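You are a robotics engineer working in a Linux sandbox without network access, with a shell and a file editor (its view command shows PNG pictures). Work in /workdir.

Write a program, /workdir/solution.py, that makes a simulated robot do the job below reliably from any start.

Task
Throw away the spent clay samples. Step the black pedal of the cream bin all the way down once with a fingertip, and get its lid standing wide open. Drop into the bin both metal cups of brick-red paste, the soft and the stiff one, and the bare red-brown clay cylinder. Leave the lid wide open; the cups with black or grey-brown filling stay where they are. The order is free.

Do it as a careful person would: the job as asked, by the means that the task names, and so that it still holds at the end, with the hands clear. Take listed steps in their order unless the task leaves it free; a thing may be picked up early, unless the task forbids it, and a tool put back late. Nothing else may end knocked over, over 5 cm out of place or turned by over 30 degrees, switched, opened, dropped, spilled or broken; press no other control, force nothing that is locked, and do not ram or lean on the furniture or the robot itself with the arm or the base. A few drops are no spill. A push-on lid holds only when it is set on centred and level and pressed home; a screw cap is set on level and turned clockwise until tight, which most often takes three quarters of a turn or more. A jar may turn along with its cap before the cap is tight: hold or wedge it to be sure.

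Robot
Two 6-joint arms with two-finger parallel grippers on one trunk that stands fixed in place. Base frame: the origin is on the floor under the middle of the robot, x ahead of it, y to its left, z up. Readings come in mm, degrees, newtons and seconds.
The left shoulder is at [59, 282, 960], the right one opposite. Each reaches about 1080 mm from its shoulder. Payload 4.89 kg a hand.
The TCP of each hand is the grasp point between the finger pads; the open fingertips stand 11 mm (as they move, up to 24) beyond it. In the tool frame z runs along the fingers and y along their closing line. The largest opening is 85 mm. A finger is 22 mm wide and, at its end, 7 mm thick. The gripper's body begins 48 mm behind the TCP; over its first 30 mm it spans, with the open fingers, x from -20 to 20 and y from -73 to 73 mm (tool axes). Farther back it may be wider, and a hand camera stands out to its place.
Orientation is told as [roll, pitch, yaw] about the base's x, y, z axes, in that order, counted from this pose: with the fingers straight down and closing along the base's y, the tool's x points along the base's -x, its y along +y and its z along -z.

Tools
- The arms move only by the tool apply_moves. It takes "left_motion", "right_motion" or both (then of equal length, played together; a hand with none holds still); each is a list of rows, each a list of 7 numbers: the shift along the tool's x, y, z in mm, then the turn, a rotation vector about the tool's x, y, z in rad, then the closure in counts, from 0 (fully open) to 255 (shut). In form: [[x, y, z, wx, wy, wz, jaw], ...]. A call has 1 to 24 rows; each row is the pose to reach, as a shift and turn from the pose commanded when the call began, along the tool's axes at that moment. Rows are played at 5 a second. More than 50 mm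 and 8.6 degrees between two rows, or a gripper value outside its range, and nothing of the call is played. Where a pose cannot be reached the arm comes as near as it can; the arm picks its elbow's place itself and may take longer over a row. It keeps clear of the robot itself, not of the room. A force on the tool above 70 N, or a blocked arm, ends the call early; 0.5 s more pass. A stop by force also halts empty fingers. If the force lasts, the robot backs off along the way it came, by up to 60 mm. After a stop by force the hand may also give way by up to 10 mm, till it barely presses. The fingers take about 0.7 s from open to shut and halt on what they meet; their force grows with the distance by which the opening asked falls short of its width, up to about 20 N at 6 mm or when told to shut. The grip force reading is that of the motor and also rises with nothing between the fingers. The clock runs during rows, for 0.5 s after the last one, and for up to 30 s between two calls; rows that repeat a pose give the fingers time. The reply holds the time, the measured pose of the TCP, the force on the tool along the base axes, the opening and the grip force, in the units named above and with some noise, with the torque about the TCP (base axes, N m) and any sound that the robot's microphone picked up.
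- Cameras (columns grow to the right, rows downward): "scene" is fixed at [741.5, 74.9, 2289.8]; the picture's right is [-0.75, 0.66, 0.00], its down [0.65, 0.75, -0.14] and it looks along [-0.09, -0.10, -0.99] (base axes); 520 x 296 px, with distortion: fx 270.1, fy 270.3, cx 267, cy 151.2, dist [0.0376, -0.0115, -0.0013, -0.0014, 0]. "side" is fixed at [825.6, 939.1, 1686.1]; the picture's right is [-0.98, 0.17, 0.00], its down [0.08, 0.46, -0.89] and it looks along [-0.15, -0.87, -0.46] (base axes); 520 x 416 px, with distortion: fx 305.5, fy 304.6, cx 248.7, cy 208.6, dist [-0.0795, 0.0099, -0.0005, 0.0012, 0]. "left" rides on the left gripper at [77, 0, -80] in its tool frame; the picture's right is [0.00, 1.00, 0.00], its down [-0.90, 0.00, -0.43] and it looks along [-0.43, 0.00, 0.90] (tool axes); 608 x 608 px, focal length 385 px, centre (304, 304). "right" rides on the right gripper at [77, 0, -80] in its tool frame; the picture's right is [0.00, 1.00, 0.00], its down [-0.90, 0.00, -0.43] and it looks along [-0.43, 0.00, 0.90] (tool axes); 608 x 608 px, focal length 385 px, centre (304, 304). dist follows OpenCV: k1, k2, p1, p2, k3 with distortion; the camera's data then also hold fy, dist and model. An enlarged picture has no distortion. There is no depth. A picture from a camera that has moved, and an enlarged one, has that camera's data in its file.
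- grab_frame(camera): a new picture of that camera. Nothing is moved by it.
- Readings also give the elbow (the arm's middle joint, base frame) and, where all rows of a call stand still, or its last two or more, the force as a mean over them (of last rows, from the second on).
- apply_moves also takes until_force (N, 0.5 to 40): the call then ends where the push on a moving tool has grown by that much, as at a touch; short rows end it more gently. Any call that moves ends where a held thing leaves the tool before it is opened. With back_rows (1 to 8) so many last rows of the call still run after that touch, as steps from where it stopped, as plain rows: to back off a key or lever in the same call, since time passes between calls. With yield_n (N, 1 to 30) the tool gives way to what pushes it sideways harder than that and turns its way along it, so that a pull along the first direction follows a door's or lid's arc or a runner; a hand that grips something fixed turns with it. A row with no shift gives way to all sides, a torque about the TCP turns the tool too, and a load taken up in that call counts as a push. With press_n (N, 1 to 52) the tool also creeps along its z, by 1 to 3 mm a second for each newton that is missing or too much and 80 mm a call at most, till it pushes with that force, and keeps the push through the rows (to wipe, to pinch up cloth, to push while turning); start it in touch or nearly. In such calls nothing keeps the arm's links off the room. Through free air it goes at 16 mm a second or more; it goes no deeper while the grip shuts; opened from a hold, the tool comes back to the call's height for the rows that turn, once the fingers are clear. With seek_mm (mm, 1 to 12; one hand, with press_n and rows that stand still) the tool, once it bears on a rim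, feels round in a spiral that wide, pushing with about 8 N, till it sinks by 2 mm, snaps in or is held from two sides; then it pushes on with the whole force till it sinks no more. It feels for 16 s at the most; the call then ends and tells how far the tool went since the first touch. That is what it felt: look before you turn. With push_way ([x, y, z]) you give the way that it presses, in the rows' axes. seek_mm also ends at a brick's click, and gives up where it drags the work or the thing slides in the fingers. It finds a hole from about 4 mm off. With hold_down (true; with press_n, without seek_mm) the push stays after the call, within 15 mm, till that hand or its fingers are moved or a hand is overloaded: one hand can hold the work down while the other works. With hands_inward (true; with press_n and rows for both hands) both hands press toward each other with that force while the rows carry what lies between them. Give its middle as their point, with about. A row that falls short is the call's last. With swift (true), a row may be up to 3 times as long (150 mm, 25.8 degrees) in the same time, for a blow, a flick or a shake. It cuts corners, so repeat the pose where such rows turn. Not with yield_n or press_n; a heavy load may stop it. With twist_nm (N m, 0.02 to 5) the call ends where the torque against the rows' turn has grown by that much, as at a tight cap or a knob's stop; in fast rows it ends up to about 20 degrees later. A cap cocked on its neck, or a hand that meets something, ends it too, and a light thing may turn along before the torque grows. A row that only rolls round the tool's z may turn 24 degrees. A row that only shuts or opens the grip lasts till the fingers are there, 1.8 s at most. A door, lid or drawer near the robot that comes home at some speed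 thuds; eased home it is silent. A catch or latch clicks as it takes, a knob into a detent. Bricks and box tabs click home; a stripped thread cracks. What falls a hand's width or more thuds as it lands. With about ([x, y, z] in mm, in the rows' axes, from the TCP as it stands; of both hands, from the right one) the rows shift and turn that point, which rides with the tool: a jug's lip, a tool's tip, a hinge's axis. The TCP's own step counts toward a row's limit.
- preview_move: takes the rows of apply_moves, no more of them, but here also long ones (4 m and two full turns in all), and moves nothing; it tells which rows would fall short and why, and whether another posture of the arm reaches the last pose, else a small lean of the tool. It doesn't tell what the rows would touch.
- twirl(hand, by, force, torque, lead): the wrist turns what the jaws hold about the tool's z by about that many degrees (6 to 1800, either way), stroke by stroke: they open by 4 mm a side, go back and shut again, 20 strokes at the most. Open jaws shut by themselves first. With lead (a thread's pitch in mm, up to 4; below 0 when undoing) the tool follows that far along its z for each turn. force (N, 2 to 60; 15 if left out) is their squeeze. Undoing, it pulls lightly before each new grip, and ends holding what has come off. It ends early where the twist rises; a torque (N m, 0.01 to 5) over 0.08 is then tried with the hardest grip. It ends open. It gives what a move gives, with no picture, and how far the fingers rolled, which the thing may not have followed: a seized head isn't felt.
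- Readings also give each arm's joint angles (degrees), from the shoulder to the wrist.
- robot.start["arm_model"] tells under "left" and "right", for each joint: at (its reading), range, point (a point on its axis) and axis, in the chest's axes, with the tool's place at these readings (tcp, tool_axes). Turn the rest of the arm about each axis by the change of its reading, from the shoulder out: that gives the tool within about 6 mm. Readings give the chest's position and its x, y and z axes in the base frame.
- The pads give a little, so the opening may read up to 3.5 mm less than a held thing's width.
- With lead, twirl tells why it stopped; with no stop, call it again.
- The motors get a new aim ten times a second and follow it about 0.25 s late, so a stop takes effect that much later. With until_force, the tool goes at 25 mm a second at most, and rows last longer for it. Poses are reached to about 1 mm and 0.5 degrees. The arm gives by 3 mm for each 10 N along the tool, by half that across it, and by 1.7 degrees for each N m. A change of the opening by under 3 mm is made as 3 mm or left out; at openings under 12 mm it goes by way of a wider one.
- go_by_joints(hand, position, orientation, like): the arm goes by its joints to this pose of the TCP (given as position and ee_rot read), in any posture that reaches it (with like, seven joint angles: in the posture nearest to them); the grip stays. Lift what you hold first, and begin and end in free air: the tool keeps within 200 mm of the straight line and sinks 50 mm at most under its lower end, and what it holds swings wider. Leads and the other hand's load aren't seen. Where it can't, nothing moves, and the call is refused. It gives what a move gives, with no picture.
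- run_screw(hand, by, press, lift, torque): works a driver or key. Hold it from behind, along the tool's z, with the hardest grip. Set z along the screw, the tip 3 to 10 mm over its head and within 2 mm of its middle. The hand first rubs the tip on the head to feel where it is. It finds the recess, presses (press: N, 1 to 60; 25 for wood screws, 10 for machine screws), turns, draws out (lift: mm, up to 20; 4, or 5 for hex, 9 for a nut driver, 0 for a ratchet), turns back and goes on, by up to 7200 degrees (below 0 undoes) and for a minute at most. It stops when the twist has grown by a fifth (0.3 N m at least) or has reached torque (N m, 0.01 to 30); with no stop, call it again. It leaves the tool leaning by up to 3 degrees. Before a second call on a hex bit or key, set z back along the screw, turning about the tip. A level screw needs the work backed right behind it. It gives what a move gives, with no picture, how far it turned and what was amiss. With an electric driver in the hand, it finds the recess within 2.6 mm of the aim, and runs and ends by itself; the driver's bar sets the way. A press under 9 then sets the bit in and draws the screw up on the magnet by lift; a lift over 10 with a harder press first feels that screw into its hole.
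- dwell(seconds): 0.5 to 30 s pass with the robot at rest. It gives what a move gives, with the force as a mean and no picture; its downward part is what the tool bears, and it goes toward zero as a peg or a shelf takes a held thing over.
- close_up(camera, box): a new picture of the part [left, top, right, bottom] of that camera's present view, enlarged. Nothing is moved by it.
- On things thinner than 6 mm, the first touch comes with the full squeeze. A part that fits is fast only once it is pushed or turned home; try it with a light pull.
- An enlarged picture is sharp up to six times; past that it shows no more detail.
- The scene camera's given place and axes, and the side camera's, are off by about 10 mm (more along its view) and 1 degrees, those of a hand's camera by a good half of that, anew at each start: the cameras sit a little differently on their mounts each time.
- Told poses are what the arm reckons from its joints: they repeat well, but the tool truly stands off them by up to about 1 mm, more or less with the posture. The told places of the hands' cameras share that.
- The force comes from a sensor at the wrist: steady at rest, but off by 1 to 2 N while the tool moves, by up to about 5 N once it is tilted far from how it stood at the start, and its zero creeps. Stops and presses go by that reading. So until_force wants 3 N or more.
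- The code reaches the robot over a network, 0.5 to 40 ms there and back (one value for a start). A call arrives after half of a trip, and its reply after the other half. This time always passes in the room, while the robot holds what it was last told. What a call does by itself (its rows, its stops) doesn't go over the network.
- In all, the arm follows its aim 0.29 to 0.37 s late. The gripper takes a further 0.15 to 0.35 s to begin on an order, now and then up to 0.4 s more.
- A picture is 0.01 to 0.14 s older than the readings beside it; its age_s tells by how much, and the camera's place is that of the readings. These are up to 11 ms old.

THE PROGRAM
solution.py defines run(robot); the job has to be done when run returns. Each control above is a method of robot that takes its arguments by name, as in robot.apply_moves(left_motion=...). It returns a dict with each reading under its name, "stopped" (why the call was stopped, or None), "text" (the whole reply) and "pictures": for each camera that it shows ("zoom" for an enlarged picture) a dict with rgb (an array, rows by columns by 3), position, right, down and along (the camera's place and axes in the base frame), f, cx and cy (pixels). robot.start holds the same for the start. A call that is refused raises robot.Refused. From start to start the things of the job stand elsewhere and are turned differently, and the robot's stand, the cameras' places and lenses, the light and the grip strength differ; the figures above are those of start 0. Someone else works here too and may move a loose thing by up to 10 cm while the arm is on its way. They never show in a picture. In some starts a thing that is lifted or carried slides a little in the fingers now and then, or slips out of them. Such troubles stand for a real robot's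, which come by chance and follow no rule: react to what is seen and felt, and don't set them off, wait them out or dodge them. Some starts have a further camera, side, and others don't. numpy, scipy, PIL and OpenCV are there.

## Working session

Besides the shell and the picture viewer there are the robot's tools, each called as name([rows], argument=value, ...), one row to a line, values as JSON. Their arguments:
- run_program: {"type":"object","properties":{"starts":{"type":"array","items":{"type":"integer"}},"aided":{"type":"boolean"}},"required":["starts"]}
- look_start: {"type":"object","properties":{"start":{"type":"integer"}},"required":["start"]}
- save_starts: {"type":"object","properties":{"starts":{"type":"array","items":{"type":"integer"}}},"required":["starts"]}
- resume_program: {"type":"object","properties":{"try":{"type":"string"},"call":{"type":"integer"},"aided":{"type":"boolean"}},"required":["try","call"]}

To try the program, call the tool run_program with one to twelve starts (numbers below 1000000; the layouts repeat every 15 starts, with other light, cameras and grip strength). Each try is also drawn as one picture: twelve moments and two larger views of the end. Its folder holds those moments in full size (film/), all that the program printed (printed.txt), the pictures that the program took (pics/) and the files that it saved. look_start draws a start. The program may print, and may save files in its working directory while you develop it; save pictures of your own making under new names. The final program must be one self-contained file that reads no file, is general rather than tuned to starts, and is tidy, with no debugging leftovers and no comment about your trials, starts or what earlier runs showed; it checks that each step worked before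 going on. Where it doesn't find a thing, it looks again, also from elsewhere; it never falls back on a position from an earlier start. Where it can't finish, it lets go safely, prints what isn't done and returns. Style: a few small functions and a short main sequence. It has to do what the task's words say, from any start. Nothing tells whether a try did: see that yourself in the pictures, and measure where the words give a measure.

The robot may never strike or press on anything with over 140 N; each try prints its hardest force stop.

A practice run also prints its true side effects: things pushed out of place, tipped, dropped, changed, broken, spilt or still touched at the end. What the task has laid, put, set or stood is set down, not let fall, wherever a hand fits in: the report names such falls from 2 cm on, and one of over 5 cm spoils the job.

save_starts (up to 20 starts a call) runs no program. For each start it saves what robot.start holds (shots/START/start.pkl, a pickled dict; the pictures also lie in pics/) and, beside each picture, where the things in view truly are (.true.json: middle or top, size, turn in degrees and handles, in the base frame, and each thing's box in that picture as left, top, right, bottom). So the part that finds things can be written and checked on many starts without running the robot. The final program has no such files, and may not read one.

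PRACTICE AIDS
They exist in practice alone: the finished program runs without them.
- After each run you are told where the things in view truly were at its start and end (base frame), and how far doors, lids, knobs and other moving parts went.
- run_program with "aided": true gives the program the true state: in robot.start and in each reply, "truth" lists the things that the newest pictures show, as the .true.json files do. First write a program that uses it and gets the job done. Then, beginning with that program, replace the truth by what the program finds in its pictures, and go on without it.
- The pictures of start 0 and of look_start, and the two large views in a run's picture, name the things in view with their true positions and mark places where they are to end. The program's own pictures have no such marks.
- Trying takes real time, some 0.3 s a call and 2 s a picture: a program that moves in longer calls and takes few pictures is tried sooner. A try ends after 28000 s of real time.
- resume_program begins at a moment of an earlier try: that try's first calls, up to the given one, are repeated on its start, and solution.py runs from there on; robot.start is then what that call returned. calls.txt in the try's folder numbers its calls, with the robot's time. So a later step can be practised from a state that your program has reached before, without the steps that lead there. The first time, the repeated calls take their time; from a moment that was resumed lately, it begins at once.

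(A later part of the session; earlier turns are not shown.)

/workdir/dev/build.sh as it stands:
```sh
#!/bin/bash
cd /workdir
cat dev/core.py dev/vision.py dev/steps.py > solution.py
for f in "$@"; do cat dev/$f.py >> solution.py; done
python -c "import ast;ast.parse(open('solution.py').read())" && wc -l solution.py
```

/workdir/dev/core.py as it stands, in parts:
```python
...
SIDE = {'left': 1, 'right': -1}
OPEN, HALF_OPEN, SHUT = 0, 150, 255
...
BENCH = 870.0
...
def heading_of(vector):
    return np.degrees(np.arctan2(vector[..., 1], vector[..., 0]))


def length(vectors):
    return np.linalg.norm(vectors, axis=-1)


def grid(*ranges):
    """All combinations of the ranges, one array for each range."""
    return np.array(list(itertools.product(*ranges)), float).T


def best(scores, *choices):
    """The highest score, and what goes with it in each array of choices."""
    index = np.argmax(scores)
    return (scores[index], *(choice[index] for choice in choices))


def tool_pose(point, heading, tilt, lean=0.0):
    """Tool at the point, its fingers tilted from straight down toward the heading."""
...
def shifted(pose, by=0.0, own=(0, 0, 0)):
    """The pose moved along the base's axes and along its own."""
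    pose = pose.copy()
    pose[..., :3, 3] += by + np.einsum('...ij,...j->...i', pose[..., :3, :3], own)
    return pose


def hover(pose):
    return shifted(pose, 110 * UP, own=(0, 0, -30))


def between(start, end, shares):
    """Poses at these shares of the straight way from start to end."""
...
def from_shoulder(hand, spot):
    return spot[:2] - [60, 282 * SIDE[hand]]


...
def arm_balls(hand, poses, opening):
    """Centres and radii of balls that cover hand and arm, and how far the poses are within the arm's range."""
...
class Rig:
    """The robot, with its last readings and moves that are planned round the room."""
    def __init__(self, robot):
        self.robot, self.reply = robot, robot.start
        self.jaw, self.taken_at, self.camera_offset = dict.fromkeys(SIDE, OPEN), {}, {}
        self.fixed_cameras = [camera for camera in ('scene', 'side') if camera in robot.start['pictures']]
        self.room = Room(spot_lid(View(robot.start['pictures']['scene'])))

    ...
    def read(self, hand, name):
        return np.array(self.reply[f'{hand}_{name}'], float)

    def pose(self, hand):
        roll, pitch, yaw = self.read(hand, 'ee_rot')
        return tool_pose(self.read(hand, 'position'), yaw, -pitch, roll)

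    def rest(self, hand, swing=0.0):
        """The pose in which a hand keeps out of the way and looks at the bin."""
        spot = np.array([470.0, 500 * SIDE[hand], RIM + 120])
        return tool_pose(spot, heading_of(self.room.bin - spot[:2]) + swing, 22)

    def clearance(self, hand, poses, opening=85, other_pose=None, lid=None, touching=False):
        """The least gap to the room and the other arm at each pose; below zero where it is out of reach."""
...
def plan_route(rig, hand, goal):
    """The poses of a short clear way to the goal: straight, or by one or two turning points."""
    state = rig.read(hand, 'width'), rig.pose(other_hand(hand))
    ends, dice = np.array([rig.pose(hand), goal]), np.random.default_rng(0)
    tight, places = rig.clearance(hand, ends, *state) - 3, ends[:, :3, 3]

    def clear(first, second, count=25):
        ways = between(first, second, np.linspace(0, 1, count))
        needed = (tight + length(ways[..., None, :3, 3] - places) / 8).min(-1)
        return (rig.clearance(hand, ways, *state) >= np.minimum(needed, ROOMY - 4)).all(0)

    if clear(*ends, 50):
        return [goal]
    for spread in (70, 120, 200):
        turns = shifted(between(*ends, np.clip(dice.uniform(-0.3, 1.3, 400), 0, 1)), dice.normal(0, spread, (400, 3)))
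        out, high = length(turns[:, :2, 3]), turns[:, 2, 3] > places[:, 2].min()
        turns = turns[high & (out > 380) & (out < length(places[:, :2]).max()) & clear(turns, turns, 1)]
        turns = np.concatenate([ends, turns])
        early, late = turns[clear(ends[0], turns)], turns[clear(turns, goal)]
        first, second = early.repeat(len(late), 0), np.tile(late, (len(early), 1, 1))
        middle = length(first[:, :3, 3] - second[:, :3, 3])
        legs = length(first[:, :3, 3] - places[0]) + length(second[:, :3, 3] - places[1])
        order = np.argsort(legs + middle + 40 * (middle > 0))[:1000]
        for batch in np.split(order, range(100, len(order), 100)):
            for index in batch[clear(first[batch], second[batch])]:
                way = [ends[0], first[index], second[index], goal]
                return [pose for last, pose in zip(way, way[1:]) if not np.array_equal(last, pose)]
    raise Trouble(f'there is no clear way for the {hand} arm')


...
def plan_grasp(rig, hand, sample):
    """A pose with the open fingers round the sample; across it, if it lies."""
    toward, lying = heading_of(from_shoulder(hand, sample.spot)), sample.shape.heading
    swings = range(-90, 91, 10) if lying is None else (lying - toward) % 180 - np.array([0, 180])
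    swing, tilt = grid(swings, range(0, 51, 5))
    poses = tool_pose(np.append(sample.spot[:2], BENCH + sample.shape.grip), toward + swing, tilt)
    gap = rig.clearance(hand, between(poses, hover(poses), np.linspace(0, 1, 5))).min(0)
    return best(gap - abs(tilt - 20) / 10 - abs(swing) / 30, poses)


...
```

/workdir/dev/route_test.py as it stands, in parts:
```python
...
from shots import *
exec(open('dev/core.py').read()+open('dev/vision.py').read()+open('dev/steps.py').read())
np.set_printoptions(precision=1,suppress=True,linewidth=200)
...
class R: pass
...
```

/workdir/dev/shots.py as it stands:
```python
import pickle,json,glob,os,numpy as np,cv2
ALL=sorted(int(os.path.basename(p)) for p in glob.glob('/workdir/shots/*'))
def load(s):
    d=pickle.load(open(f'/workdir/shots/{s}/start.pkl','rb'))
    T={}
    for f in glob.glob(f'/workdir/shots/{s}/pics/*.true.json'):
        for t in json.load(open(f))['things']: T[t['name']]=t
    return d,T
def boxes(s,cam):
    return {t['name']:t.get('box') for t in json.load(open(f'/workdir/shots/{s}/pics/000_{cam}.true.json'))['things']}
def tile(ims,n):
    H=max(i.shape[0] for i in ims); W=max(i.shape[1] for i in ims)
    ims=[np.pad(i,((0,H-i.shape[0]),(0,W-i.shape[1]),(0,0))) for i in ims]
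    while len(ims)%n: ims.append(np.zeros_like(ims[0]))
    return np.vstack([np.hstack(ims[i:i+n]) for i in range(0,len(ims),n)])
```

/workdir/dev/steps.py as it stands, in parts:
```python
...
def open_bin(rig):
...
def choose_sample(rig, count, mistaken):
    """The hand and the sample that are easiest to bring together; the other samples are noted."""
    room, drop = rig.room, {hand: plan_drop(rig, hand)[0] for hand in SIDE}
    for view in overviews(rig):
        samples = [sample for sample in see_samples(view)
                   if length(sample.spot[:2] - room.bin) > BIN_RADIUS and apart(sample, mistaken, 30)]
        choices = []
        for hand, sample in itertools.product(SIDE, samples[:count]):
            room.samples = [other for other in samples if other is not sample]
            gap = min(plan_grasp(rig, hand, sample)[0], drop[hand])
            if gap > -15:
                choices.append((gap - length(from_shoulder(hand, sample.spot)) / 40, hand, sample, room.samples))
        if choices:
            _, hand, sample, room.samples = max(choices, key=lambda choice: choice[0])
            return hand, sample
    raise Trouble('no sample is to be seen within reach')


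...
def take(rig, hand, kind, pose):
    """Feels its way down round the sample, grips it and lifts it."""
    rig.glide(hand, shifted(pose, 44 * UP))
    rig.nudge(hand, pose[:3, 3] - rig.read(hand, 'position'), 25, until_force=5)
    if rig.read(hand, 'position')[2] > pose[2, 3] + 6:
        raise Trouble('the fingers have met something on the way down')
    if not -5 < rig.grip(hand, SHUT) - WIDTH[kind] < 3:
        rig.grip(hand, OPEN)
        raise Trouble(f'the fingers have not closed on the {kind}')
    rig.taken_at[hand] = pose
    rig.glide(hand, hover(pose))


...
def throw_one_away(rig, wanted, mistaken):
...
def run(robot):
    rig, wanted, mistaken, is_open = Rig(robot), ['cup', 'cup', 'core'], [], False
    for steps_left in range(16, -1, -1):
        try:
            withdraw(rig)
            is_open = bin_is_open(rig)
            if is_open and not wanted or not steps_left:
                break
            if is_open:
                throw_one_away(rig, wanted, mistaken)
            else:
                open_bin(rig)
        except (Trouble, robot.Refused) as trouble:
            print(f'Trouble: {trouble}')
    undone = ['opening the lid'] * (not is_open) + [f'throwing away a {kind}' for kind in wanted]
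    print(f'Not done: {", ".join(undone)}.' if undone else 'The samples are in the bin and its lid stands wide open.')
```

```bash
cd /workdir; cat > /tmp/why.py <<'EOF'
import sys; sys.path.insert(0,'dev'); sys.argv=['x']
from route_test import *
def why(s,spot,hand='left'):
    d,T=load(s); r=R(); r.start=dict(d); rig=Rig(r); room=rig.room
    room.bin=np.array(T['pedal bin']['centre'][:2]); room.facing=T['pedal bin']['yaw']-90; room.lid=94
    toward=heading_of(from_shoulder(hand,np.array(spot)))
    print(s,spot,'toward',round(toward))
    for tilt in range(0,71,10):
        poses=tool_pose(np.array(spot,float),toward+np.arange(-90,91,15),tilt)
        way=between(poses,hover(poses),np.linspace(0,1,5))
        print(tilt,rig.clearance(hand,way).min(0).round().astype(int),arm_balls(hand,way,85)[2].min(0).round().astype(int))
why(3,[243,689,908]); why(3,[269,695,908]); why(5,[1081,48,908]); why(5,[1081,48,908],'right')
EOF
python /tmp/why.py
```

```text
3 [243, 689, 908] toward 66
0 [-27 -27 -27 -27 -27 -27 -27 -27 -27 -27 -27 -27 -27] [-7 -7 -7 -7 -7 -7 -7 -7 -7 -7 -7 -7 -7]
10 [-28 -40 -50 -60 -67 -71 -72 -70 -64 -56 -46 -34 -23] [ -8 -20 -30 -40 -47 -51 -52 -50 -44 -36 -26 -14  -3]
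20 [ -27  -49  -71  -91 -107 -117 -120 -114 -102  -84  -63  -39   20] [  -7  -29  -51  -71  -87  -97 -100  -94  -82  -64  -43  -19    4]
30 [ -22  -55  -88 -119 -145 -163 -169 -160 -139 -110  -77  -42   20] [  -2  -35  -68  -99 -125 -143 -149 -140 -119  -90  -57  -22   12]
40 [  20  -57  -99 -139 -174 -203 -219 -204 -171 -132  -88  -42   20] [   5  -37  -79 -119 -154 -183 -199 -184 -151 -112  -68  -22   23]
50 [  20  -55 -105 -150 -181 -197 -258 -244 -193 -146  -96  -40   20] [  10  -35  -85 -130 -161 -177 -238 -224 -173 -126  -76  -20   36]
60 [   4  -50 -106 -156 -171 -158 -311 -263 -195 -149 -100  -34    4] [   2  -30  -86 -136 -151 -138 -201 -243 -175 -129  -80  -14   28]
70 [ -25  -41 -103 -161 -178 -174 -358 -272 -187 -138 -100  -23  -17] [  -5  -21  -83 -141 -158 -154 -215 -252 -167 -118  -80   -3   14]
3 [269, 695, 908] toward 63
0 [20 20 20 20 20 20 20 20 20 20 20 20 20] [9 9 9 9 9 9 9 9 9 9 9 9 9]
10 [ 20 -25 -36 -45 -52 -56 -57 -54 -48 -39 -29  20  20] [  7  -5 -16 -25 -32 -36 -37 -34 -28 -19  -9   3  14]
20 [  20  -36  -59  -79  -94 -103 -105  -98  -85  -67  -45  -22   20] [  7 -16 -39 -59 -74 -83 -85 -78 -65 -47 -25  -2  21]
30 [  20  -44  -78 -110 -136 -152 -154 -143 -121  -92  -59  -24   20] [  11  -24  -58  -90 -116 -132 -134 -123 -101  -72  -39   -4   30]
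40 [  20  -47  -92 -136 -174 -200 -205 -185 -152 -113  -70  -24   20] [  17  -27  -72 -116 -154 -180 -185 -165 -132  -93  -50   -4   41]
50 [  20  -46 -100 -153 -200 -240 -257 -218 -172 -127  -78  -22   20] [  13  -26  -80 -133 -180 -220 -237 -198 -152 -107  -58   -2   40]
60 [   4  -40 -102 -161 -202 -205 -782 -234 -174 -129  -81    4    4] [   5  -20  -82 -141 -182 -185 -267 -214 -154 -109  -61    3   28]
70 [ -24  -31  -97 -162 -198 -180 -382 -240 -167 -119  -81  -24  -17] [  -4  -11  -77 -142 -178 -160 -221 -220 -147  -99  -61   -4   15]
5 [1081, 48, 908] toward -13
0 [-245 -245 -245 -245 -245 -245 -245 -245 -245 -245 -245 -245 -245] [-225 -225 -225 -225 -225 -225 -225 -225 -225 -225 -225 -225 -225]
10 [-239 -226 -214 -205 -198 -195 -194 -198 -204 -213 -224 -237 -250] [-219 -206 -194 -185 -178 -175 -174 -178 -184 -193 -204 -217 -230]
20 [-233 -207 -184 -166 -153 -146 -146 -153 -165 -183 -204 -229 -255] [-213 -187 -164 -146 -133 -126 -126 -133 -145 -163 -184 -209 -235]
30 [-228 -189 -156 -129 -111 -102 -102 -111 -129 -154 -186 -222 -260] [-208 -169 -136 -109  -91  -82  -82  -91 -109 -134 -166 -202 -240]
40 [-223 -173 -129  -96  -74  -63  -63  -76  -98 -130 -169 -214 -264] [-203 -153 -109  -76  -54  -43  -43  -56  -78 -110 -149 -194 -244]
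50 [-220 -157 -107  -70  -50  -40  -41  -54  -77 -111 -155 -208 -269] [-200 -137  -87  -50  -30  -20  -21  -34  -57  -91 -135 -188 -249]
60 [-219 -144  -91  -62  -41  -29  -31  -46  -72 -105 -145 -201 -275] [-199 -124  -71  -42  -21   -9  -11  -26  -52  -85 -125 -181 -255]
70 [-226 -133  -94  -68  -44  -31  -32  -48  -78 -115 -149 -196 -286] [-206 -113  -74  -48  -24  -10  -11  -28  -58  -95 -129 -176 -266]
5 [1081, 48, 908] toward 18
0 [-279 -279 -279 -279 -279 -279 -279 -279 -279 -279 -279 -279 -279] [-259 -259 -259 -259 -259 -259 -259 -259 -259 -259 -259 -259 -259]
10 [-285 -271 -259 -248 -239 -232 -229 -230 -233 -240 -250 -261 -274] [-265 -251 -239 -228 -219 -212 -209 -210 -213 -220 -230 -241 -254]
20 [-289 -263 -239 -217 -200 -187 -181 -182 -188 -201 -220 -243 -269] [-269 -243 -219 -197 -180 -167 -161 -162 -168 -181 -200 -223 -249]
30 [-294 -256 -220 -189 -164 -146 -137 -145 -161 -165 -192 -225 -264] [-274 -236 -200 -169 -144 -126 -117 -117 -127 -145 -172 -205 -244]
40 [-298 -248 -203 -164 -133 -111 -123 -156 -186 -161 -166 -209 -259] [-278 -228 -183 -144 -113  -91  -79  -79  -90 -113 -146 -189 -239]
50 [-302 -241 -189 -145 -113  -90 -122 -158 -179 -152 -143 -194 -256] [-282 -221 -169 -125  -93  -70  -58  -57  -67  -87 -123 -174 -236]
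60 [-308 -235 -180 -140 -108  -82 -121 -162 -166 -139 -129 -181 -256] [-288 -215 -160 -120  -88  -62  -48  -47  -58  -80 -109 -161 -236]
70 [-318 -230 -184 -150 -114  -84 -120 -168 -158 -127 -132 -170 -262] [-298 -210 -164 -130  -94  -64  -48  -47  -61  -86 -112 -150 -242]
```

```bash
cd /workdir; python - <<'EOF'
import re
s=open('dev/core.py').read()
def rep(a,b):
    global s
    assert s.count(a)==1,(a,s.count(a)); s=s.replace(a,b)
rep("return spot[:2] - [60, 282 * SIDE[hand]]","return spot[..., :2] - [60, 282 * SIDE[hand]]")
rep("""        self.jaw, self.taken_at, self.camera_offset = dict.fromkeys(SIDE, OPEN), {}, {}
""","""        self.jaw, self.taken_at, self.camera_offset = dict.fromkeys(SIDE, OPEN), {}, {}
        self.dice, self.misses = np.random.default_rng(0), 0
""")
rep("ends, dice = np.array([rig.pose(hand), goal]), np.random.default_rng(0)","ends, dice = np.array([rig.pose(hand), goal]), rig.dice")
rep("""    for spread in (70, 120, 200):
        turns = shifted(between(*ends, np.clip(dice.uniform(-0.3, 1.3, 400), 0, 1)), dice.normal(0, spread, (400, 3)))
        out, high = length(turns[:, :2, 3]), turns[:, 2, 3] > places[:, 2].min()
""","""    for spread, unwound in ((70, 0), (120, 100), (200, 200)):
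        turns = shifted(between(*ends, np.clip(dice.uniform(-0.3, 1.3, 400), 0, 1)), dice.normal(0, spread, (400, 3)))
        spots = turns[:, :3, 3]
        turns[:unwound] = tool_pose(spots, heading_of(from_shoulder(hand, spots)), 20)[:unwound]
        out, high = length(spots[:, :2]), spots[:, 2] > places[:, 2].min()
""")
rep('''    """A pose with the open fingers round the sample; across it, if it lies."""
    toward, lying = heading_of(from_shoulder(hand, sample.spot)), sample.shape.heading
    swings = range(-90, 91, 10) if lying is None else (lying - toward) % 180 - np.array([0, 180])
    swing, tilt = grid(swings, range(0, 51, 5))
    poses = tool_pose(np.append(sample.spot[:2], BENCH + sample.shape.grip), toward + swing, tilt)
    gap = rig.clearance(hand, between(poses, hover(poses), np.linspace(0, 1, 5))).min(0)
    return best(gap - abs(tilt - 20) / 10 - abs(swing) / 30, poses)
''','''    """A pose with the open fingers round the sample; across it, if it lies. After misses, it is another one."""
    toward, lying = heading_of(from_shoulder(hand, sample.spot)), sample.shape.heading
    if lying is None:
        swing, tilt, lean = grid(range(-90, 91, 10), range(-20, 61, 5), [0])
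    else:
        swing, tilt, lean = grid((lying - toward) % 180 - np.array([0, 180]), range(-20, 61, 5), range(-30, 31, 15))
    poses = tool_pose(np.append(sample.spot[:2], BENCH + sample.shape.grip), toward + swing, tilt, lean)
    gap = rig.clearance(hand, between(poses, hover(poses), np.linspace(0, 1, 5))).min(0)
    favoured = (0, 0, 40, -40, 80, -80)[rig.misses % 6]
    return best(gap - abs(tilt - 20) / 15 - abs(swing - favoured) / 25 - abs(lean) / 3, poses)
''')
open('dev/core.py','w').write(s)
s=open('dev/steps.py').read()
rep('''    """The hand and the sample that are easiest to bring together; the other samples are noted."""''',
    '''    """The hand and the sample that are easiest to bring together, or after misses the next best. Notes the rest."""''')
rep("""            _, hand, sample, room.samples = max(choices, key=lambda choice: choice[0])
""","""            choices.sort(key=lambda choice: -choice[0])
            _, hand, sample, room.samples = choices[rig.misses // 3 % len(choices)]
""")
rep("""    rig.taken_at[hand] = pose
""","""    rig.taken_at[hand] = pose
""")
rep("""            if is_open:
                throw_one_away(rig, wanted, mistaken)
            else:
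                open_bin(rig)
        except (Trouble, robot.Refused) as trouble:
            print(f'Trouble: {trouble}')
""","""            if is_open:
                throw_one_away(rig, wanted, mistaken)
            else:
                open_bin(rig)
            rig.misses = 0
        except (Trouble, robot.Refused) as trouble:
            print(f'Trouble: {trouble}')
            rig.misses = 0 if rig.taken_at else rig.misses + 1
""")
open('dev/steps.py','w').write(s)
EOF
grep -h -B1 -A0 "left the tool" runs/01[3-5]_*/trace.txt | cut -c1-200 | grep -v "^--"; grep -h -A3 "left the tool" runs/015_start210/calls.txt | head; tail -5 runs/015_start210/calls.txt
export OMP_NUM_THREADS=1; python dev/route_test.py 1 6 0 1 2 3 4 5 6 > /tmp/a.txt & python dev/route_test.py 2 25 3 8 > /tmp/b.txt; wait; cat /tmp/a.txt /tmp/b.txt
```

```text
grip (, left, 255) -> 37.2 t=127.0 [685.2, 434.7, 920.0] F[0.8, 0.3, 0.0] w37.2 [] [0.0s]
take (, left, core, P[685.8 434.4 920. ] h14 t20) RAISED Trouble('stopped in row 8 (left hand): the held thing left the tool; the commanded pose is now the measured one')
grip (, left, 255) -> 64.0 t=204.8 [712.7, -36.7, 908.4] F[0.7, 0.1, 0.5] w64.0 [] [0.0s]
take (, left, cup, P[712.8 -36.7 908. ] h-26 t20) RAISED Trouble('stopped in row 8 (left hand): the held thing left the tool; the commanded pose is now the measured one')
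134 292.4 s grab_frame
135 294.6 s apply_moves
136 300.1 s apply_moves
137 303.0 s apply_moves
138 303.0 s grab_frame
0
1
2
3
4
5
   NOGRASP soft paste cup None left [1092.7  102.9  900. ] -29
6
[496, 0]
3
8
[600, 0]
```

```bash
cd /workdir; dev/build.sh trace; awk 'length>120' solution.py | cut -c1-80 | head
```

```text
843 solution.py
    if isinstance(x, Sample): return '%s%s:%.2f@%s' % (x.shape.kind, '' if x.sha
    if isinstance(x, np.ndarray) and x.shape == (4, 4): return 'P%s h%.0f t%.0f'
            q = a[0].reply; extra = 't=%s %s F%s w%s %s' % (q['t'], q[a[1] + '_p
for _n in 'spot_lid fit_fingers fit_wall fit_pedal mouth_is_dark see_samples pla
```

run_program(starts=[213,228,215,216,217,218,220,221,222,223,224,226])

```text
start 213: the program ran to its end; ended at 267 s after 123 calls; force stops 1, the hardest at 77 N; side effects: none; picture: runs/016_start213/film.png
truly, at the start (base frame, mm): pedal middle [546.0, 201.0, 909.0], turned to -0.0 degrees (shut 0.0, open 6.0); pedal bin lid middle [643.0, 314.0, 1233.0], turned to -0.0 degrees (shut 0.0, open 94.0); stiff paste cup middle [269.0, 695.0, 895.0], turned -64.0 degrees; pedal bin middle [644.0, 315.0, 1042.0], turned -41.0 degrees; stiff clay core middle [398.0, 735.0, 908.0], turned -74.0 degrees; soft paste cup middle [543.0, 765.0, 899.0], turned 78.0 degrees
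truly, at the end (base frame, mm): pedal middle [546.0, 201.0, 909.0], turned to -0.0 degrees (shut 0.0, open 6.0); pedal bin lid middle [741.0, 427.0, 1344.0], turned to 94.0 degrees (shut 0.0, open 94.0); stiff paste cup middle [726.0, 327.0, 919.0], turned -103.0 degrees; pedal bin middle [644.0, 315.0, 1042.0], turned -41.0 degrees; stiff clay core middle [567.0, 275.0, 932.0], turned -19.0 degrees; soft paste cup middle [572.0, 357.0, 919.0], turned 12.0 degrees; sealant penetrometer head middle [831.0, 687.0, 1334.0], slid to 0.0 (shut 0.0, open 88.0); sealant penetrometer cone middle [817.0, 668.0, 1181.0], slid to 0.0 (shut 0.0, open 35.0)
truly, parts that move: pedal turns from 0 (shut) to 6 (open) degrees: -0 at the start, -0 to 6.5 on the way, -0 at the end; pedal bin lid turns from 0 (shut) to 94 (open) degrees: -0 at the start, -0 to 94 on the way, 94 at the end; sealant penetrometer head slides from 0 (shut) to 88 (open) mm: 0 at the start, 0 to 0 on the way, 0 at the end; sealant penetrometer cone slides from 0 (shut) to 35 (open) mm: 0 at the start, 0 to 0 on the way, 0 at the end; sealant penetrometer start button slides from 0 (shut) to 4 (open) mm: -0 at the start, -0 to -0 on the way, -0 at the end; sealant penetrometer zero button slides from 0 (shut) to 4 (open) mm: -0 at the start, -0 to -0 on the way, -0 at the end; bath cabinet left drawer slides from 0 (shut) to 360 (open) mm: 0 at the start, 0 to 0 on the way, 0 at the end; bath cabinet right drawer slides from 0 (shut) to 360 (open) mm: 0 at the start, 0 to 0 on the way, 0 at the end
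Trouble: stopped in row 6 (left hand): the held thing left the tool; the commanded pose is now the measured one
Trouble: stopped in row 4 (left hand): the force on the tool passed its limit at 77 N (the readings are from after the stop); the commanded pose is now the measured one
The samples are in the bin and its lid stands wide open.

start 228: the program ran to its end; ended at 221 s after 103 calls; force stops 0; side effects: none; picture: runs/016_start228/film.png
truly, at the start (base frame, mm): pedal middle [546.0, 201.0, 909.0], turned to -0.0 degrees (shut 0.0, open 6.0); pedal bin lid middle [643.0, 314.0, 1233.0], turned to -0.0 degrees (shut 0.0, open 94.0); stiff paste cup middle [269.0, 695.0, 895.0], turned -64.0 degrees; pedal bin middle [644.0, 315.0, 1042.0], turned -41.0 degrees; stiff clay core middle [398.0, 735.0, 908.0], turned -74.0 degrees; soft paste cup middle [543.0, 765.0, 899.0], turned 78.0 degrees
truly, at the end (base frame, mm): pedal middle [546.0, 201.0, 909.0], turned to -0.0 degrees (shut 0.0, open 6.0); pedal bin lid middle [741.0, 427.0, 1344.0], turned to 94.0 degrees (shut 0.0, open 94.0); stiff paste cup middle [713.0, 330.0, 919.0], turned -128.0 degrees; pedal bin middle [644.0, 315.0, 1042.0], turned -41.0 degrees; stiff clay core middle [623.0, 259.0, 913.0], turned -28.0 degrees; soft paste cup middle [651.0, 359.0, 926.0], turned -18.0 degrees; sealant penetrometer head middle [831.0, 687.0, 1334.0], slid to 0.0 (shut 0.0, open 88.0); sealant penetrometer cone middle [817.0, 668.0, 1181.0], slid to 0.0 (shut 0.0, open 35.0)
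truly, parts that move: pedal turns from 0 (shut) to 6 (open) degrees: -0 at the start, -0 to 6.5 on the way, -0 at the end; pedal bin lid turns from 0 (shut) to 94 (open) degrees: -0 at the start, -0 to 94 on the way, 94 at the end; sealant penetrometer head slides from 0 (shut) to 88 (open) mm: 0 at the start, 0 to 0 on the way, 0 at the end; sealant penetrometer cone slides from 0 (shut) to 35 (open) mm: 0 at the start, 0 to 0 on the way, 0 at the end; sealant penetrometer start button slides from 0 (shut) to 4 (open) mm: -0 at the start, -0 to -0 on the way, -0 at the end; sealant penetrometer power switch turns from -7 (shut) to 7 (open) degrees: 7 at the start, 7 to 7 on the way, 7 at the end; sealant penetrometer zero button slides from 0 (shut) to 4 (open) mm: -0 at the start, -0 to -0 on the way, -0 at the end; bath cabinet left drawer slides from 0 (shut) to 360 (open) mm: 0 at the start, 0 to 0 on the way, 0 at the end
The samples are in the bin and its lid stands wide open.

start 215: the program ran to its end; ended at 220 s after 100 calls; force stops 0; side effects: none; picture: runs/016_start215/film.png
truly, at the start (base frame, mm): pedal middle [630.0, -250.0, 909.0], turned to -0.0 degrees (shut 0.0, open 6.0); pedal bin lid middle [779.0, -250.0, 1233.0], turned to -0.0 degrees (shut 0.0, open 94.0); stiff paste cup middle [826.0, 131.0, 895.0], turned 11.0 degrees; pedal bin middle [780.0, -250.0, 1042.0], turned -90.0 degrees; stiff clay core middle [703.0, 328.0, 908.0], turned 115.0 degrees; soft paste cup middle [986.0, 126.0, 899.0], turned -1.0 degrees
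truly, at the end (base frame, mm): pedal middle [630.0, -250.0, 909.0], turned to -0.0 degrees (shut 0.0, open 6.0); pedal bin lid middle [928.0, -250.0, 1344.0], turned to 94.0 degrees (shut 0.0, open 94.0); stiff paste cup middle [858.0, -274.0, 919.0], turned 1.0 degrees; pedal bin middle [780.0, -250.0, 1042.0], turned -90.0 degrees; stiff clay core middle [723.0, -202.0, 913.0], turned 57.0 degrees; soft paste cup middle [795.0, -323.0, 926.0], turned -143.0 degrees
truly, parts that move: pedal turns from 0 (shut) to 6 (open) degrees: -0 at the start, -0 to 6.5 on the way, -0 at the end; pedal bin lid turns from 0 (shut) to 94 (open) degrees: -0 at the start, -0 to 94 on the way, 94 at the end; sealant penetrometer start button slides from 0 (shut) to 4 (open) mm: -0 at the start, -0 to -0 on the way, -0 at the end; bath cabinet left drawer slides from 0 (shut) to 360 (open) mm: 0 at the start, 0 to 0 on the way, 0 at the end; sealant penetrometer head slides from 0 (shut) to 88 (open) mm: 0 at the start, 0 to 0 on the way, 0 at the end; sealant penetrometer cone slides from 0 (shut) to 35 (open) mm: 0 at the start, 0 to 0 on the way, 0 at the end; sealant penetrometer clamp knob turns from 0 (shut) to 90 (open) degrees: 0 at the start, 0 to 0 on the way, 0 at the end; soil penetrometer start button slides from 0 (shut) to 4 (open) mm: -0 at the start, -0 to -0 on the way, -0 at the end
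The samples are in the bin and its lid stands wide open.

start 216: the program ran to its end; ended at 260 s after 118 calls; force stops 0; side effects: none; picture: runs/016_start216/film.png
truly, at the start (base frame, mm): pedal middle [580.0, -200.0, 909.0], turned to -0.0 degrees (shut 0.0, open 6.0); pedal bin lid middle [729.0, -200.0, 1233.0], turned to -0.0 degrees (shut 0.0, open 94.0); stiff paste cup middle [792.0, -15.0, 895.0], turned -76.0 degrees; pedal bin middle [730.0, -200.0, 1042.0], turned -90.0 degrees; stiff clay core middle [653.0, 308.0, 908.0], turned 31.0 degrees; soft paste cup middle [921.0, 182.0, 899.0], turned 37.0 degrees
truly, at the end (base frame, mm): pedal middle [581.0, -200.0, 909.0], turned to -0.0 degrees (shut 0.0, open 6.0); pedal bin lid middle [879.0, -200.0, 1344.0], turned to 94.0 degrees (shut 0.0, open 94.0); stiff paste cup middle [807.0, -228.0, 925.0], turned -20.0 degrees; pedal bin middle [731.0, -200.0, 1042.0], turned -90.0 degrees; stiff clay core middle [658.0, -196.0, 913.0], turned 52.0 degrees; soft paste cup middle [715.0, -237.0, 919.0], turned 91.0 degrees
truly, parts that move: pedal turns from 0 (shut) to 6 (open) degrees: -0 at the start, -0 to 6.5 on the way, -0 at the end; pedal bin lid turns from 0 (shut) to 94 (open) degrees: -0 at the start, -0 to 94 on the way, 94 at the end; sealant penetrometer start button slides from 0 (shut) to 4 (open) mm: -0 at the start, -0 to -0 on the way, -0 at the end; bath cabinet left drawer slides from 0 (shut) to 360 (open) mm: 0 at the start, 0 to 0 on the way, 0 at the end; sealant penetrometer head slides from 0 (shut) to 88 (open) mm: 0 at the start, 0 to 0 on the way, 0 at the end; sealant penetrometer cone slides from 0 (shut) to 35 (open) mm: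 0 at the start, 0 to 0 on the way, 0 at the end; sealant penetrometer clamp knob turns from 0 (shut) to 90 (open) degrees: 0 at the start, 0 to 0 on the way, 0 at the end; soil penetrometer power switch turns from -7 (shut) to 7 (open) degrees: 7 at the start, 7 to 7 on the way, 7 at the end
Trouble: stopped in row 7 (left hand): the held thing left the tool; the commanded pose is now the measured one
The samples are in the bin and its lid stands wide open.

start 217: the program ran to its end; ended at 317 s after 149 calls; force stops 0; side effects: none; picture: runs/016_start217/film.png
truly, at the start (base frame, mm): pedal middle [580.0, -150.0, 909.0], turned to -0.0 degrees (shut 0.0, open 6.0); pedal bin lid middle [729.0, -150.0, 1233.0], turned to -0.0 degrees (shut 0.0, open 94.0); stiff paste cup middle [738.0, 224.0, 895.0], turned -58.0 degrees; pedal bin middle [730.0, -150.0, 1042.0], turned -90.0 degrees; stiff clay core middle [790.0, 416.0, 908.0], turned 125.0 degrees; soft paste cup middle [896.0, 167.0, 899.0], turned 28.0 degrees
truly, at the end (base frame, mm): pedal middle [580.0, -150.0, 909.0], turned to -0.0 degrees (shut 0.0, open 6.0); pedal bin lid middle [878.0, -150.0, 1344.0], turned to 94.0 degrees (shut 0.0, open 94.0); stiff paste cup middle [666.0, -95.0, 919.0], turned 155.0 degrees; pedal bin middle [730.0, -150.0, 1042.0], turned -90.0 degrees; stiff clay core middle [789.0, -197.0, 913.0], turned 61.0 degrees; soft paste cup middle [747.0, -136.0, 919.0], turned 28.0 degrees
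truly, parts that move: pedal turns from 0 (shut) to 6 (open) degrees: -0 at the start, -0 to 6.5 on the way, -0 at the end; pedal bin lid turns from 0 (shut) to 94 (open) degrees: -0 at the start, -0 to 94 on the way, 94 at the end; bath cabinet left drawer slides from 0 (shut) to 360 (open) mm: 0 at the start, 0 to 0 on the way, 0 at the end; sealant penetrometer head slides from 0 (shut) to 88 (open) mm: 0 at the start, 0 to 0 on the way, 0 at the end; sealant penetrometer cone slides from 0 (shut) to 35 (open) mm: 0 at the start, 0 to 0 on the way, 0 at the end; sealant penetrometer clamp knob turns from 0 (shut) to 90 (open) degrees: 0 at the start, 0 to 0 on the way, 0 at the end; soil penetrometer power switch turns from -7 (shut) to 7 (open) degrees: 7 at the start, 7 to 7 on the way, 7 at the end; soil penetrometer zero button slides from 0 (shut) to 4 (open) mm: -0 at the start, -0 to -0 on the way, -0 at the end
Trouble: stopped in row 7 (left hand): the held thing left the tool; the commanded pose is now the measured one
Trouble: stopped in row 6 (left hand): the held thing left the tool; the commanded pose is now the measured one
Trouble: stopped in row 10 (left hand): the held thing left the tool; the commanded pose is now the measured one
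The samples are in the bin and its lid stands wide open.

start 218: the program ran to its end; ended at 210 s after 98 calls; force stops 0; side effects: none; picture: runs/016_start218/film.png
truly, at the start (base frame, mm): pedal middle [630.0, -200.0, 909.0], turned to -0.0 degrees (shut 0.0, open 6.0); pedal bin lid middle [779.0, -200.0, 1233.0], turned to -0.0 degrees (shut 0.0, open 94.0); stiff paste cup middle [745.0, 147.0, 895.0], turned -75.0 degrees; pedal bin middle [780.0, -200.0, 1042.0], turned -90.0 degrees; stiff clay core middle [882.0, 375.0, 908.0], turned 47.0 degrees; soft paste cup middle [977.0, 186.0, 899.0], turned 68.0 degrees
truly, at the end (base frame, mm): pedal middle [630.0, -200.0, 909.0], turned to -0.0 degrees (shut 0.0, open 6.0); pedal bin lid middle [928.0, -200.0, 1344.0], turned to 94.0 degrees (shut 0.0, open 94.0); stiff paste cup middle [849.0, -234.0, 919.0], turned -109.0 degrees; pedal bin middle [780.0, -200.0, 1042.0], turned -90.0 degrees; stiff clay core middle [716.0, -138.0, 913.0], turned 137.0 degrees; soft paste cup middle [783.0, -206.0, 933.0], turned 51.0 degrees
truly, parts that move: pedal turns from 0 (shut) to 6 (open) degrees: -0 at the start, -0 to 6.5 on the way, -0 at the end; pedal bin lid turns from 0 (shut) to 94 (open) degrees: -0 at the start, -0 to 94 on the way, 94 at the end; bath cabinet left drawer slides from 0 (shut) to 360 (open) mm: 0 at the start, 0 to 0 on the way, 0 at the end; sealant penetrometer head slides from 0 (shut) to 88 (open) mm: 0 at the start, 0 to 0 on the way, 0 at the end; sealant penetrometer cone slides from 0 (shut) to 35 (open) mm: 0 at the start, 0 to 0 on the way, 0 at the end; sealant penetrometer clamp knob turns from 0 (shut) to 90 (open) degrees: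 0 at the start, 0 to 0 on the way, 0 at the end; soil penetrometer power switch turns from -7 (shut) to 7 (open) degrees: 7 at the start, 7 to 7 on the way, 7 at the end; soil penetrometer zero button slides from 0 (shut) to 4 (open) mm: -0 at the start, -0 to -0 on the way, -0 at the end
The samples are in the bin and its lid stands wide open.

start 220: the program ran to its end; ended at 259 s after 121 calls; force stops 0; side effects: none; picture: runs/016_start220/film.png
truly, at the start (base frame, mm): pedal middle [590.0, -210.0, 909.0], turned to -0.0 degrees (shut 0.0, open 6.0); pedal bin lid middle [738.0, -223.0, 1233.0], turned to -0.0 degrees (shut 0.0, open 94.0); stiff paste cup middle [680.0, 218.0, 895.0], turned 110.0 degrees; pedal bin middle [739.0, -223.0, 1042.0], turned -95.0 degrees; stiff clay core middle [673.0, 462.0, 908.0], turned 133.0 degrees; soft paste cup middle [950.0, 145.0, 899.0], turned -116.0 degrees
truly, at the end (base frame, mm): pedal middle [590.0, -210.0, 909.0], turned to -0.0 degrees (shut 0.0, open 6.0); pedal bin lid middle [887.0, -236.0, 1344.0], turned to 94.0 degrees (shut 0.0, open 94.0); stiff paste cup middle [812.0, -259.0, 919.0], turned 54.0 degrees; pedal bin middle [739.0, -223.0, 1042.0], turned -95.0 degrees; stiff clay core middle [667.0, -176.0, 913.0], turned -31.0 degrees; soft paste cup middle [720.0, -251.0, 926.0], turned -130.0 degrees
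truly, parts that move: pedal turns from 0 (shut) to 6 (open) degrees: -0 at the start, -0 to 6.5 on the way, -0 at the end; pedal bin lid turns from 0 (shut) to 94 (open) degrees: -0 at the start, -0 to 94 on the way, 94 at the end; bath cabinet left drawer slides from 0 (shut) to 360 (open) mm: 0 at the start, 0 to 0 on the way, 0 at the end; sealant penetrometer head slides from 0 (shut) to 88 (open) mm: 0 at the start, 0 to 0 on the way, 0 at the end; sealant penetrometer cone slides from 0 (shut) to 35 (open) mm: 0 at the start, 0 to 0 on the way, 0 at the end; sealant penetrometer clamp knob turns from 0 (shut) to 90 (open) degrees: 0 at the start, 0 to 0 on the way, 0 at the end; soil penetrometer power switch turns from -7 (shut) to 7 (open) degrees: 7 at the start, 7 to 7 on the way, 7 at the end; soil penetrometer zero button slides from 0 (shut) to 4 (open) mm: -0 at the start, -0 to -0 on the way, -0 at the end
Trouble: stopped in row 6 (left hand): the held thing left the tool; the commanded pose is now the measured one
The samples are in the bin and its lid stands wide open.

start 221: the program ran to its end; ended at 217 s after 100 calls; force stops 0; side effects: none; picture: runs/016_start221/film.png
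truly, at the start (base frame, mm): pedal middle [580.0, -250.0, 909.0], turned to -0.0 degrees (shut 0.0, open 6.0); pedal bin lid middle [729.0, -250.0, 1233.0], turned to -0.0 degrees (shut 0.0, open 94.0); stiff paste cup middle [799.0, 137.0, 895.0], turned 160.0 degrees; pedal bin middle [730.0, -250.0, 1042.0], turned -90.0 degrees; stiff clay core middle [688.0, 96.0, 908.0], turned -7.0 degrees; soft paste cup middle [912.0, 136.0, 899.0], turned -110.0 degrees
truly, at the end (base frame, mm): pedal middle [580.0, -250.0, 909.0], turned to -0.0 degrees (shut 0.0, open 6.0); pedal bin lid middle [878.0, -250.0, 1344.0], turned to 94.0 degrees (shut 0.0, open 94.0); stiff paste cup middle [810.0, -273.0, 919.0], turned 119.0 degrees; pedal bin middle [730.0, -250.0, 1042.0], turned -90.0 degrees; stiff clay core middle [666.0, -209.0, 913.0], turned -125.0 degrees; soft paste cup middle [729.0, -268.0, 926.0], turned -146.0 degrees
truly, parts that move: pedal turns from 0 (shut) to 6 (open) degrees: -0 at the start, -0 to 6.5 on the way, -0 at the end; pedal bin lid turns from 0 (shut) to 94 (open) degrees: -0 at the start, -0 to 94 on the way, 94 at the end; bath cabinet left drawer slides from 0 (shut) to 360 (open) mm: 0 at the start, 0 to 0 on the way, 0 at the end; sealant penetrometer head slides from 0 (shut) to 88 (open) mm: 0 at the start, 0 to 0 on the way, 0 at the end; sealant penetrometer cone slides from 0 (shut) to 35 (open) mm: 0 at the start, 0 to 0 on the way, 0 at the end; sealant penetrometer clamp knob turns from 0 (shut) to 90 (open) degrees: 0 at the start, 0 to 0 on the way, 0 at the end; soil penetrometer power switch turns from -7 (shut) to 7 (open) degrees: 7 at the start, 7 to 7 on the way, 7 at the end; soil penetrometer zero button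 slides from 0 (shut) to 4 (open) mm: -0 at the start, -0 to -0 on the way, -0 at the end
The samples are in the bin and its lid stands wide open.

start 222: the program ran to its end; ended at 217 s after 101 calls; force stops 0; side effects: none; picture: runs/016_start222/film.png
truly, at the start (base frame, mm): pedal middle [545.0, -59.0, 909.0], turned to -0.0 degrees (shut 0.0, open 6.0); pedal bin lid middle [692.0, -37.0, 1233.0], turned to -0.0 degrees (shut 0.0, open 94.0); stiff paste cup middle [688.0, 209.0, 895.0], turned -151.0 degrees; pedal bin middle [693.0, -37.0, 1042.0], turned -81.0 degrees; stiff clay core middle [715.0, 427.0, 908.0], turned -43.0 degrees; soft paste cup middle [933.0, 231.0, 899.0], turned 7.0 degrees
truly, at the end (base frame, mm): pedal middle [544.0, -60.0, 909.0], turned to -0.0 degrees (shut 0.0, open 6.0); pedal bin lid middle [839.0, -15.0, 1344.0], turned to 94.0 degrees (shut 0.0, open 94.0); stiff paste cup middle [721.0, -32.0, 919.0], turned -135.0 degrees; pedal bin middle [693.0, -37.0, 1042.0], turned -81.0 degrees; stiff clay core middle [663.0, -121.0, 913.0], turned 73.0 degrees; soft paste cup middle [658.0, 30.0, 926.0], turned -96.0 degrees
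truly, parts that move: pedal turns from 0 (shut) to 6 (open) degrees: -0 at the start, -0 to 6.5 on the way, -0 at the end; pedal bin lid turns from 0 (shut) to 94 (open) degrees: -0 at the start, -0 to 94 on the way, 94 at the end; bath cabinet left drawer slides from 0 (shut) to 360 (open) mm: 0 at the start, 0 to 0 on the way, 0 at the end; cone cabinet right drawer slides from 0 (shut) to 360 (open) mm: 0 at the start, 0 to 0 on the way, 0 at the end; sealant penetrometer head slides from 0 (shut) to 88 (open) mm: 0 at the start, 0 to 0 on the way, 0 at the end; sealant penetrometer cone slides from 0 (shut) to 35 (open) mm: 0 at the start, 0 to 0 on the way, 0 at the end; sealant penetrometer clamp knob turns from 0 (shut) to 90 (open) degrees: 0 at the start, 0 to 0 on the way, 0 at the end; soil penetrometer power switch turns from -7 (shut) to 7 (open) degrees: 7 at the start, 7 to 7 on the way, 7 at the end
The samples are in the bin and its lid stands wide open.

start 223: the program ran to its end; ended at 236 s after 112 calls; force stops 0; side effects: none; picture: runs/016_start223/film.png
truly, at the start (base frame, mm): pedal middle [630.0, -150.0, 909.0], turned to -0.0 degrees (shut 0.0, open 6.0); pedal bin lid middle [779.0, -150.0, 1233.0], turned to -0.0 degrees (shut 0.0, open 94.0); stiff paste cup middle [679.0, 226.0, 895.0], turned 35.0 degrees; pedal bin middle [780.0, -150.0, 1042.0], turned -90.0 degrees; stiff clay core middle [744.0, 372.0, 908.0], turned -152.0 degrees; soft paste cup middle [944.0, 169.0, 899.0], turned 3.0 degrees
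truly, at the end (base frame, mm): pedal middle [630.0, -150.0, 909.0], turned to -0.0 degrees (shut 0.0, open 6.0); pedal bin lid middle [928.0, -150.0, 1344.0], turned to 94.0 degrees (shut 0.0, open 94.0); stiff paste cup middle [828.0, -187.0, 919.0], turned 3.0 degrees; pedal bin middle [780.0, -150.0, 1042.0], turned -90.0 degrees; stiff clay core middle [709.0, -88.0, 932.0], turned 171.0 degrees; soft paste cup middle [749.0, -138.0, 926.0], turned -1.0 degrees
truly, parts that move: pedal turns from 0 (shut) to 6 (open) degrees: -0 at the start, -0 to 6.5 on the way, -0 at the end; pedal bin lid turns from 0 (shut) to 94 (open) degrees: -0 at the start, -0 to 94 on the way, 94 at the end; bath cabinet left drawer slides from 0 (shut) to 360 (open) mm: 0 at the start, 0 to 0 on the way, 0 at the end; bath cabinet right drawer slides from 0 (shut) to 360 (open) mm: 0 at the start, 0 to 0 on the way, 0 at the end; sealant penetrometer head slides from 0 (shut) to 88 (open) mm: 0 at the start, 0 to 0 on the way, 0 at the end; sealant penetrometer clamp knob turns from 0 (shut) to 90 (open) degrees: 0 at the start, 0 to 0 on the way, 0 at the end; soil penetrometer power switch turns from -7 (shut) to 7 (open) degrees: 7 at the start, 7 to 7 on the way, 7 at the end; soil penetrometer zero button slides from 0 (shut) to 4 (open) mm: -0 at the start, -0 to -0 on the way, -0 at the end
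Trouble: stopped in row 7 (left hand): the held thing left the tool; the commanded pose is now the measured one
The samples are in the bin and its lid stands wide open.

start 224: the program ran to its end; ended at 213 s after 99 calls; force stops 0; side effects: none; picture: runs/016_start224/film.png
truly, at the start (base frame, mm): pedal middle [630.0, -150.0, 909.0], turned to -0.0 degrees (shut 0.0, open 6.0); pedal bin lid middle [779.0, -150.0, 1233.0], turned to -0.0 degrees (shut 0.0, open 94.0); stiff paste cup middle [833.0, 335.0, 895.0], turned 65.0 degrees; pedal bin middle [780.0, -150.0, 1042.0], turned -90.0 degrees; stiff clay core middle [810.0, 438.0, 908.0], turned 50.0 degrees; soft paste cup middle [955.0, 242.0, 899.0], turned 143.0 degrees
truly, at the end (base frame, mm): pedal middle [632.0, -150.0, 909.0], turned to -0.0 degrees (shut 0.0, open 6.0); pedal bin lid middle [930.0, -150.0, 1344.0], turned to 94.0 degrees (shut 0.0, open 94.0); stiff paste cup middle [855.0, -180.0, 926.0], turned -117.0 degrees; pedal bin middle [782.0, -150.0, 1042.0], turned -90.0 degrees; stiff clay core middle [734.0, -153.0, 913.0], turned -119.0 degrees; soft paste cup middle [792.0, -127.0, 919.0], turned 76.0 degrees
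truly, parts that move: pedal turns from 0 (shut) to 6 (open) degrees: -0 at the start, -0 to 6.5 on the way, -0 at the end; pedal bin lid turns from 0 (shut) to 94 (open) degrees: -0 at the start, -0 to 94 on the way, 94 at the end; bath cabinet left drawer slides from 0 (shut) to 360 (open) mm: 0 at the start, 0 to 0 on the way, 0 at the end; sealant penetrometer head slides from 0 (shut) to 88 (open) mm: 0 at the start, 0 to 0 on the way, 0 at the end; sealant penetrometer cone slides from 0 (shut) to 35 (open) mm: 0 at the start, 0 to 0 on the way, 0 at the end; sealant penetrometer clamp knob turns from 0 (shut) to 90 (open) degrees: 0 at the start, 0 to 0 on the way, 0 at the end; soil penetrometer start button slides from 0 (shut) to 4 (open) mm: -0 at the start, -0 to -0 on the way, -0 at the end; soil penetrometer zero button slides from 0 (shut) to 4 (open) mm: -0 at the start, -0 to -0 on the way, -0 at the end
The samples are in the bin and its lid stands wide open.

start 226: the program ran to its end; ended at 217 s after 102 calls; force stops 0; side effects: none; picture: runs/016_start226/film.png
truly, at the start (base frame, mm): pedal middle [630.0, -200.0, 909.0], turned to -0.0 degrees (shut 0.0, open 6.0); pedal bin lid middle [779.0, -200.0, 1233.0], turned to -0.0 degrees (shut 0.0, open 94.0); stiff paste cup middle [819.0, -16.0, 895.0], turned 8.0 degrees; pedal bin middle [780.0, -200.0, 1042.0], turned -90.0 degrees; stiff clay core middle [824.0, 415.0, 908.0], turned 165.0 degrees; soft paste cup middle [945.0, 189.0, 899.0], turned -160.0 degrees
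truly, at the end (base frame, mm): pedal middle [629.0, -199.0, 909.0], turned to -0.0 degrees (shut 0.0, open 6.0); pedal bin lid middle [927.0, -200.0, 1344.0], turned to 94.0 degrees (shut 0.0, open 94.0); stiff paste cup middle [821.0, -241.0, 919.0], turned 64.0 degrees; pedal bin middle [779.0, -199.0, 1042.0], turned -90.0 degrees; stiff clay core middle [712.0, -165.0, 913.0], turned 57.0 degrees; soft paste cup middle [832.0, -144.0, 925.0], turned 29.0 degrees
truly, parts that move: pedal turns from 0 (shut) to 6 (open) degrees: -0 at the start, -0 to 6.5 on the way, -0 at the end; pedal bin lid turns from 0 (shut) to 94 (open) degrees: -0 at the start, -0 to 94 on the way, 94 at the end; bath cabinet left drawer slides from 0 (shut) to 360 (open) mm: 0 at the start, 0 to 0 on the way, 0 at the end; bath cabinet right drawer slides from 0 (shut) to 360 (open) mm: 0 at the start, 0 to 0 on the way, 0 at the end; sealant penetrometer head slides from 0 (shut) to 88 (open) mm: 0 at the start, 0 to 0 on the way, 0 at the end; sealant penetrometer cone slides from 0 (shut) to 35 (open) mm: 0 at the start, 0 to 0 on the way, 0 at the end; sealant penetrometer clamp knob turns from 0 (shut) to 90 (open) degrees: 0 at the start, 0 to 0 on the way, 0 at the end; soil penetrometer start button slides from 0 (shut) to 4 (open) mm: -0 at the start, -0 to -0 on the way, -0 at the end
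The samples are in the bin and its lid stands wide open.
```

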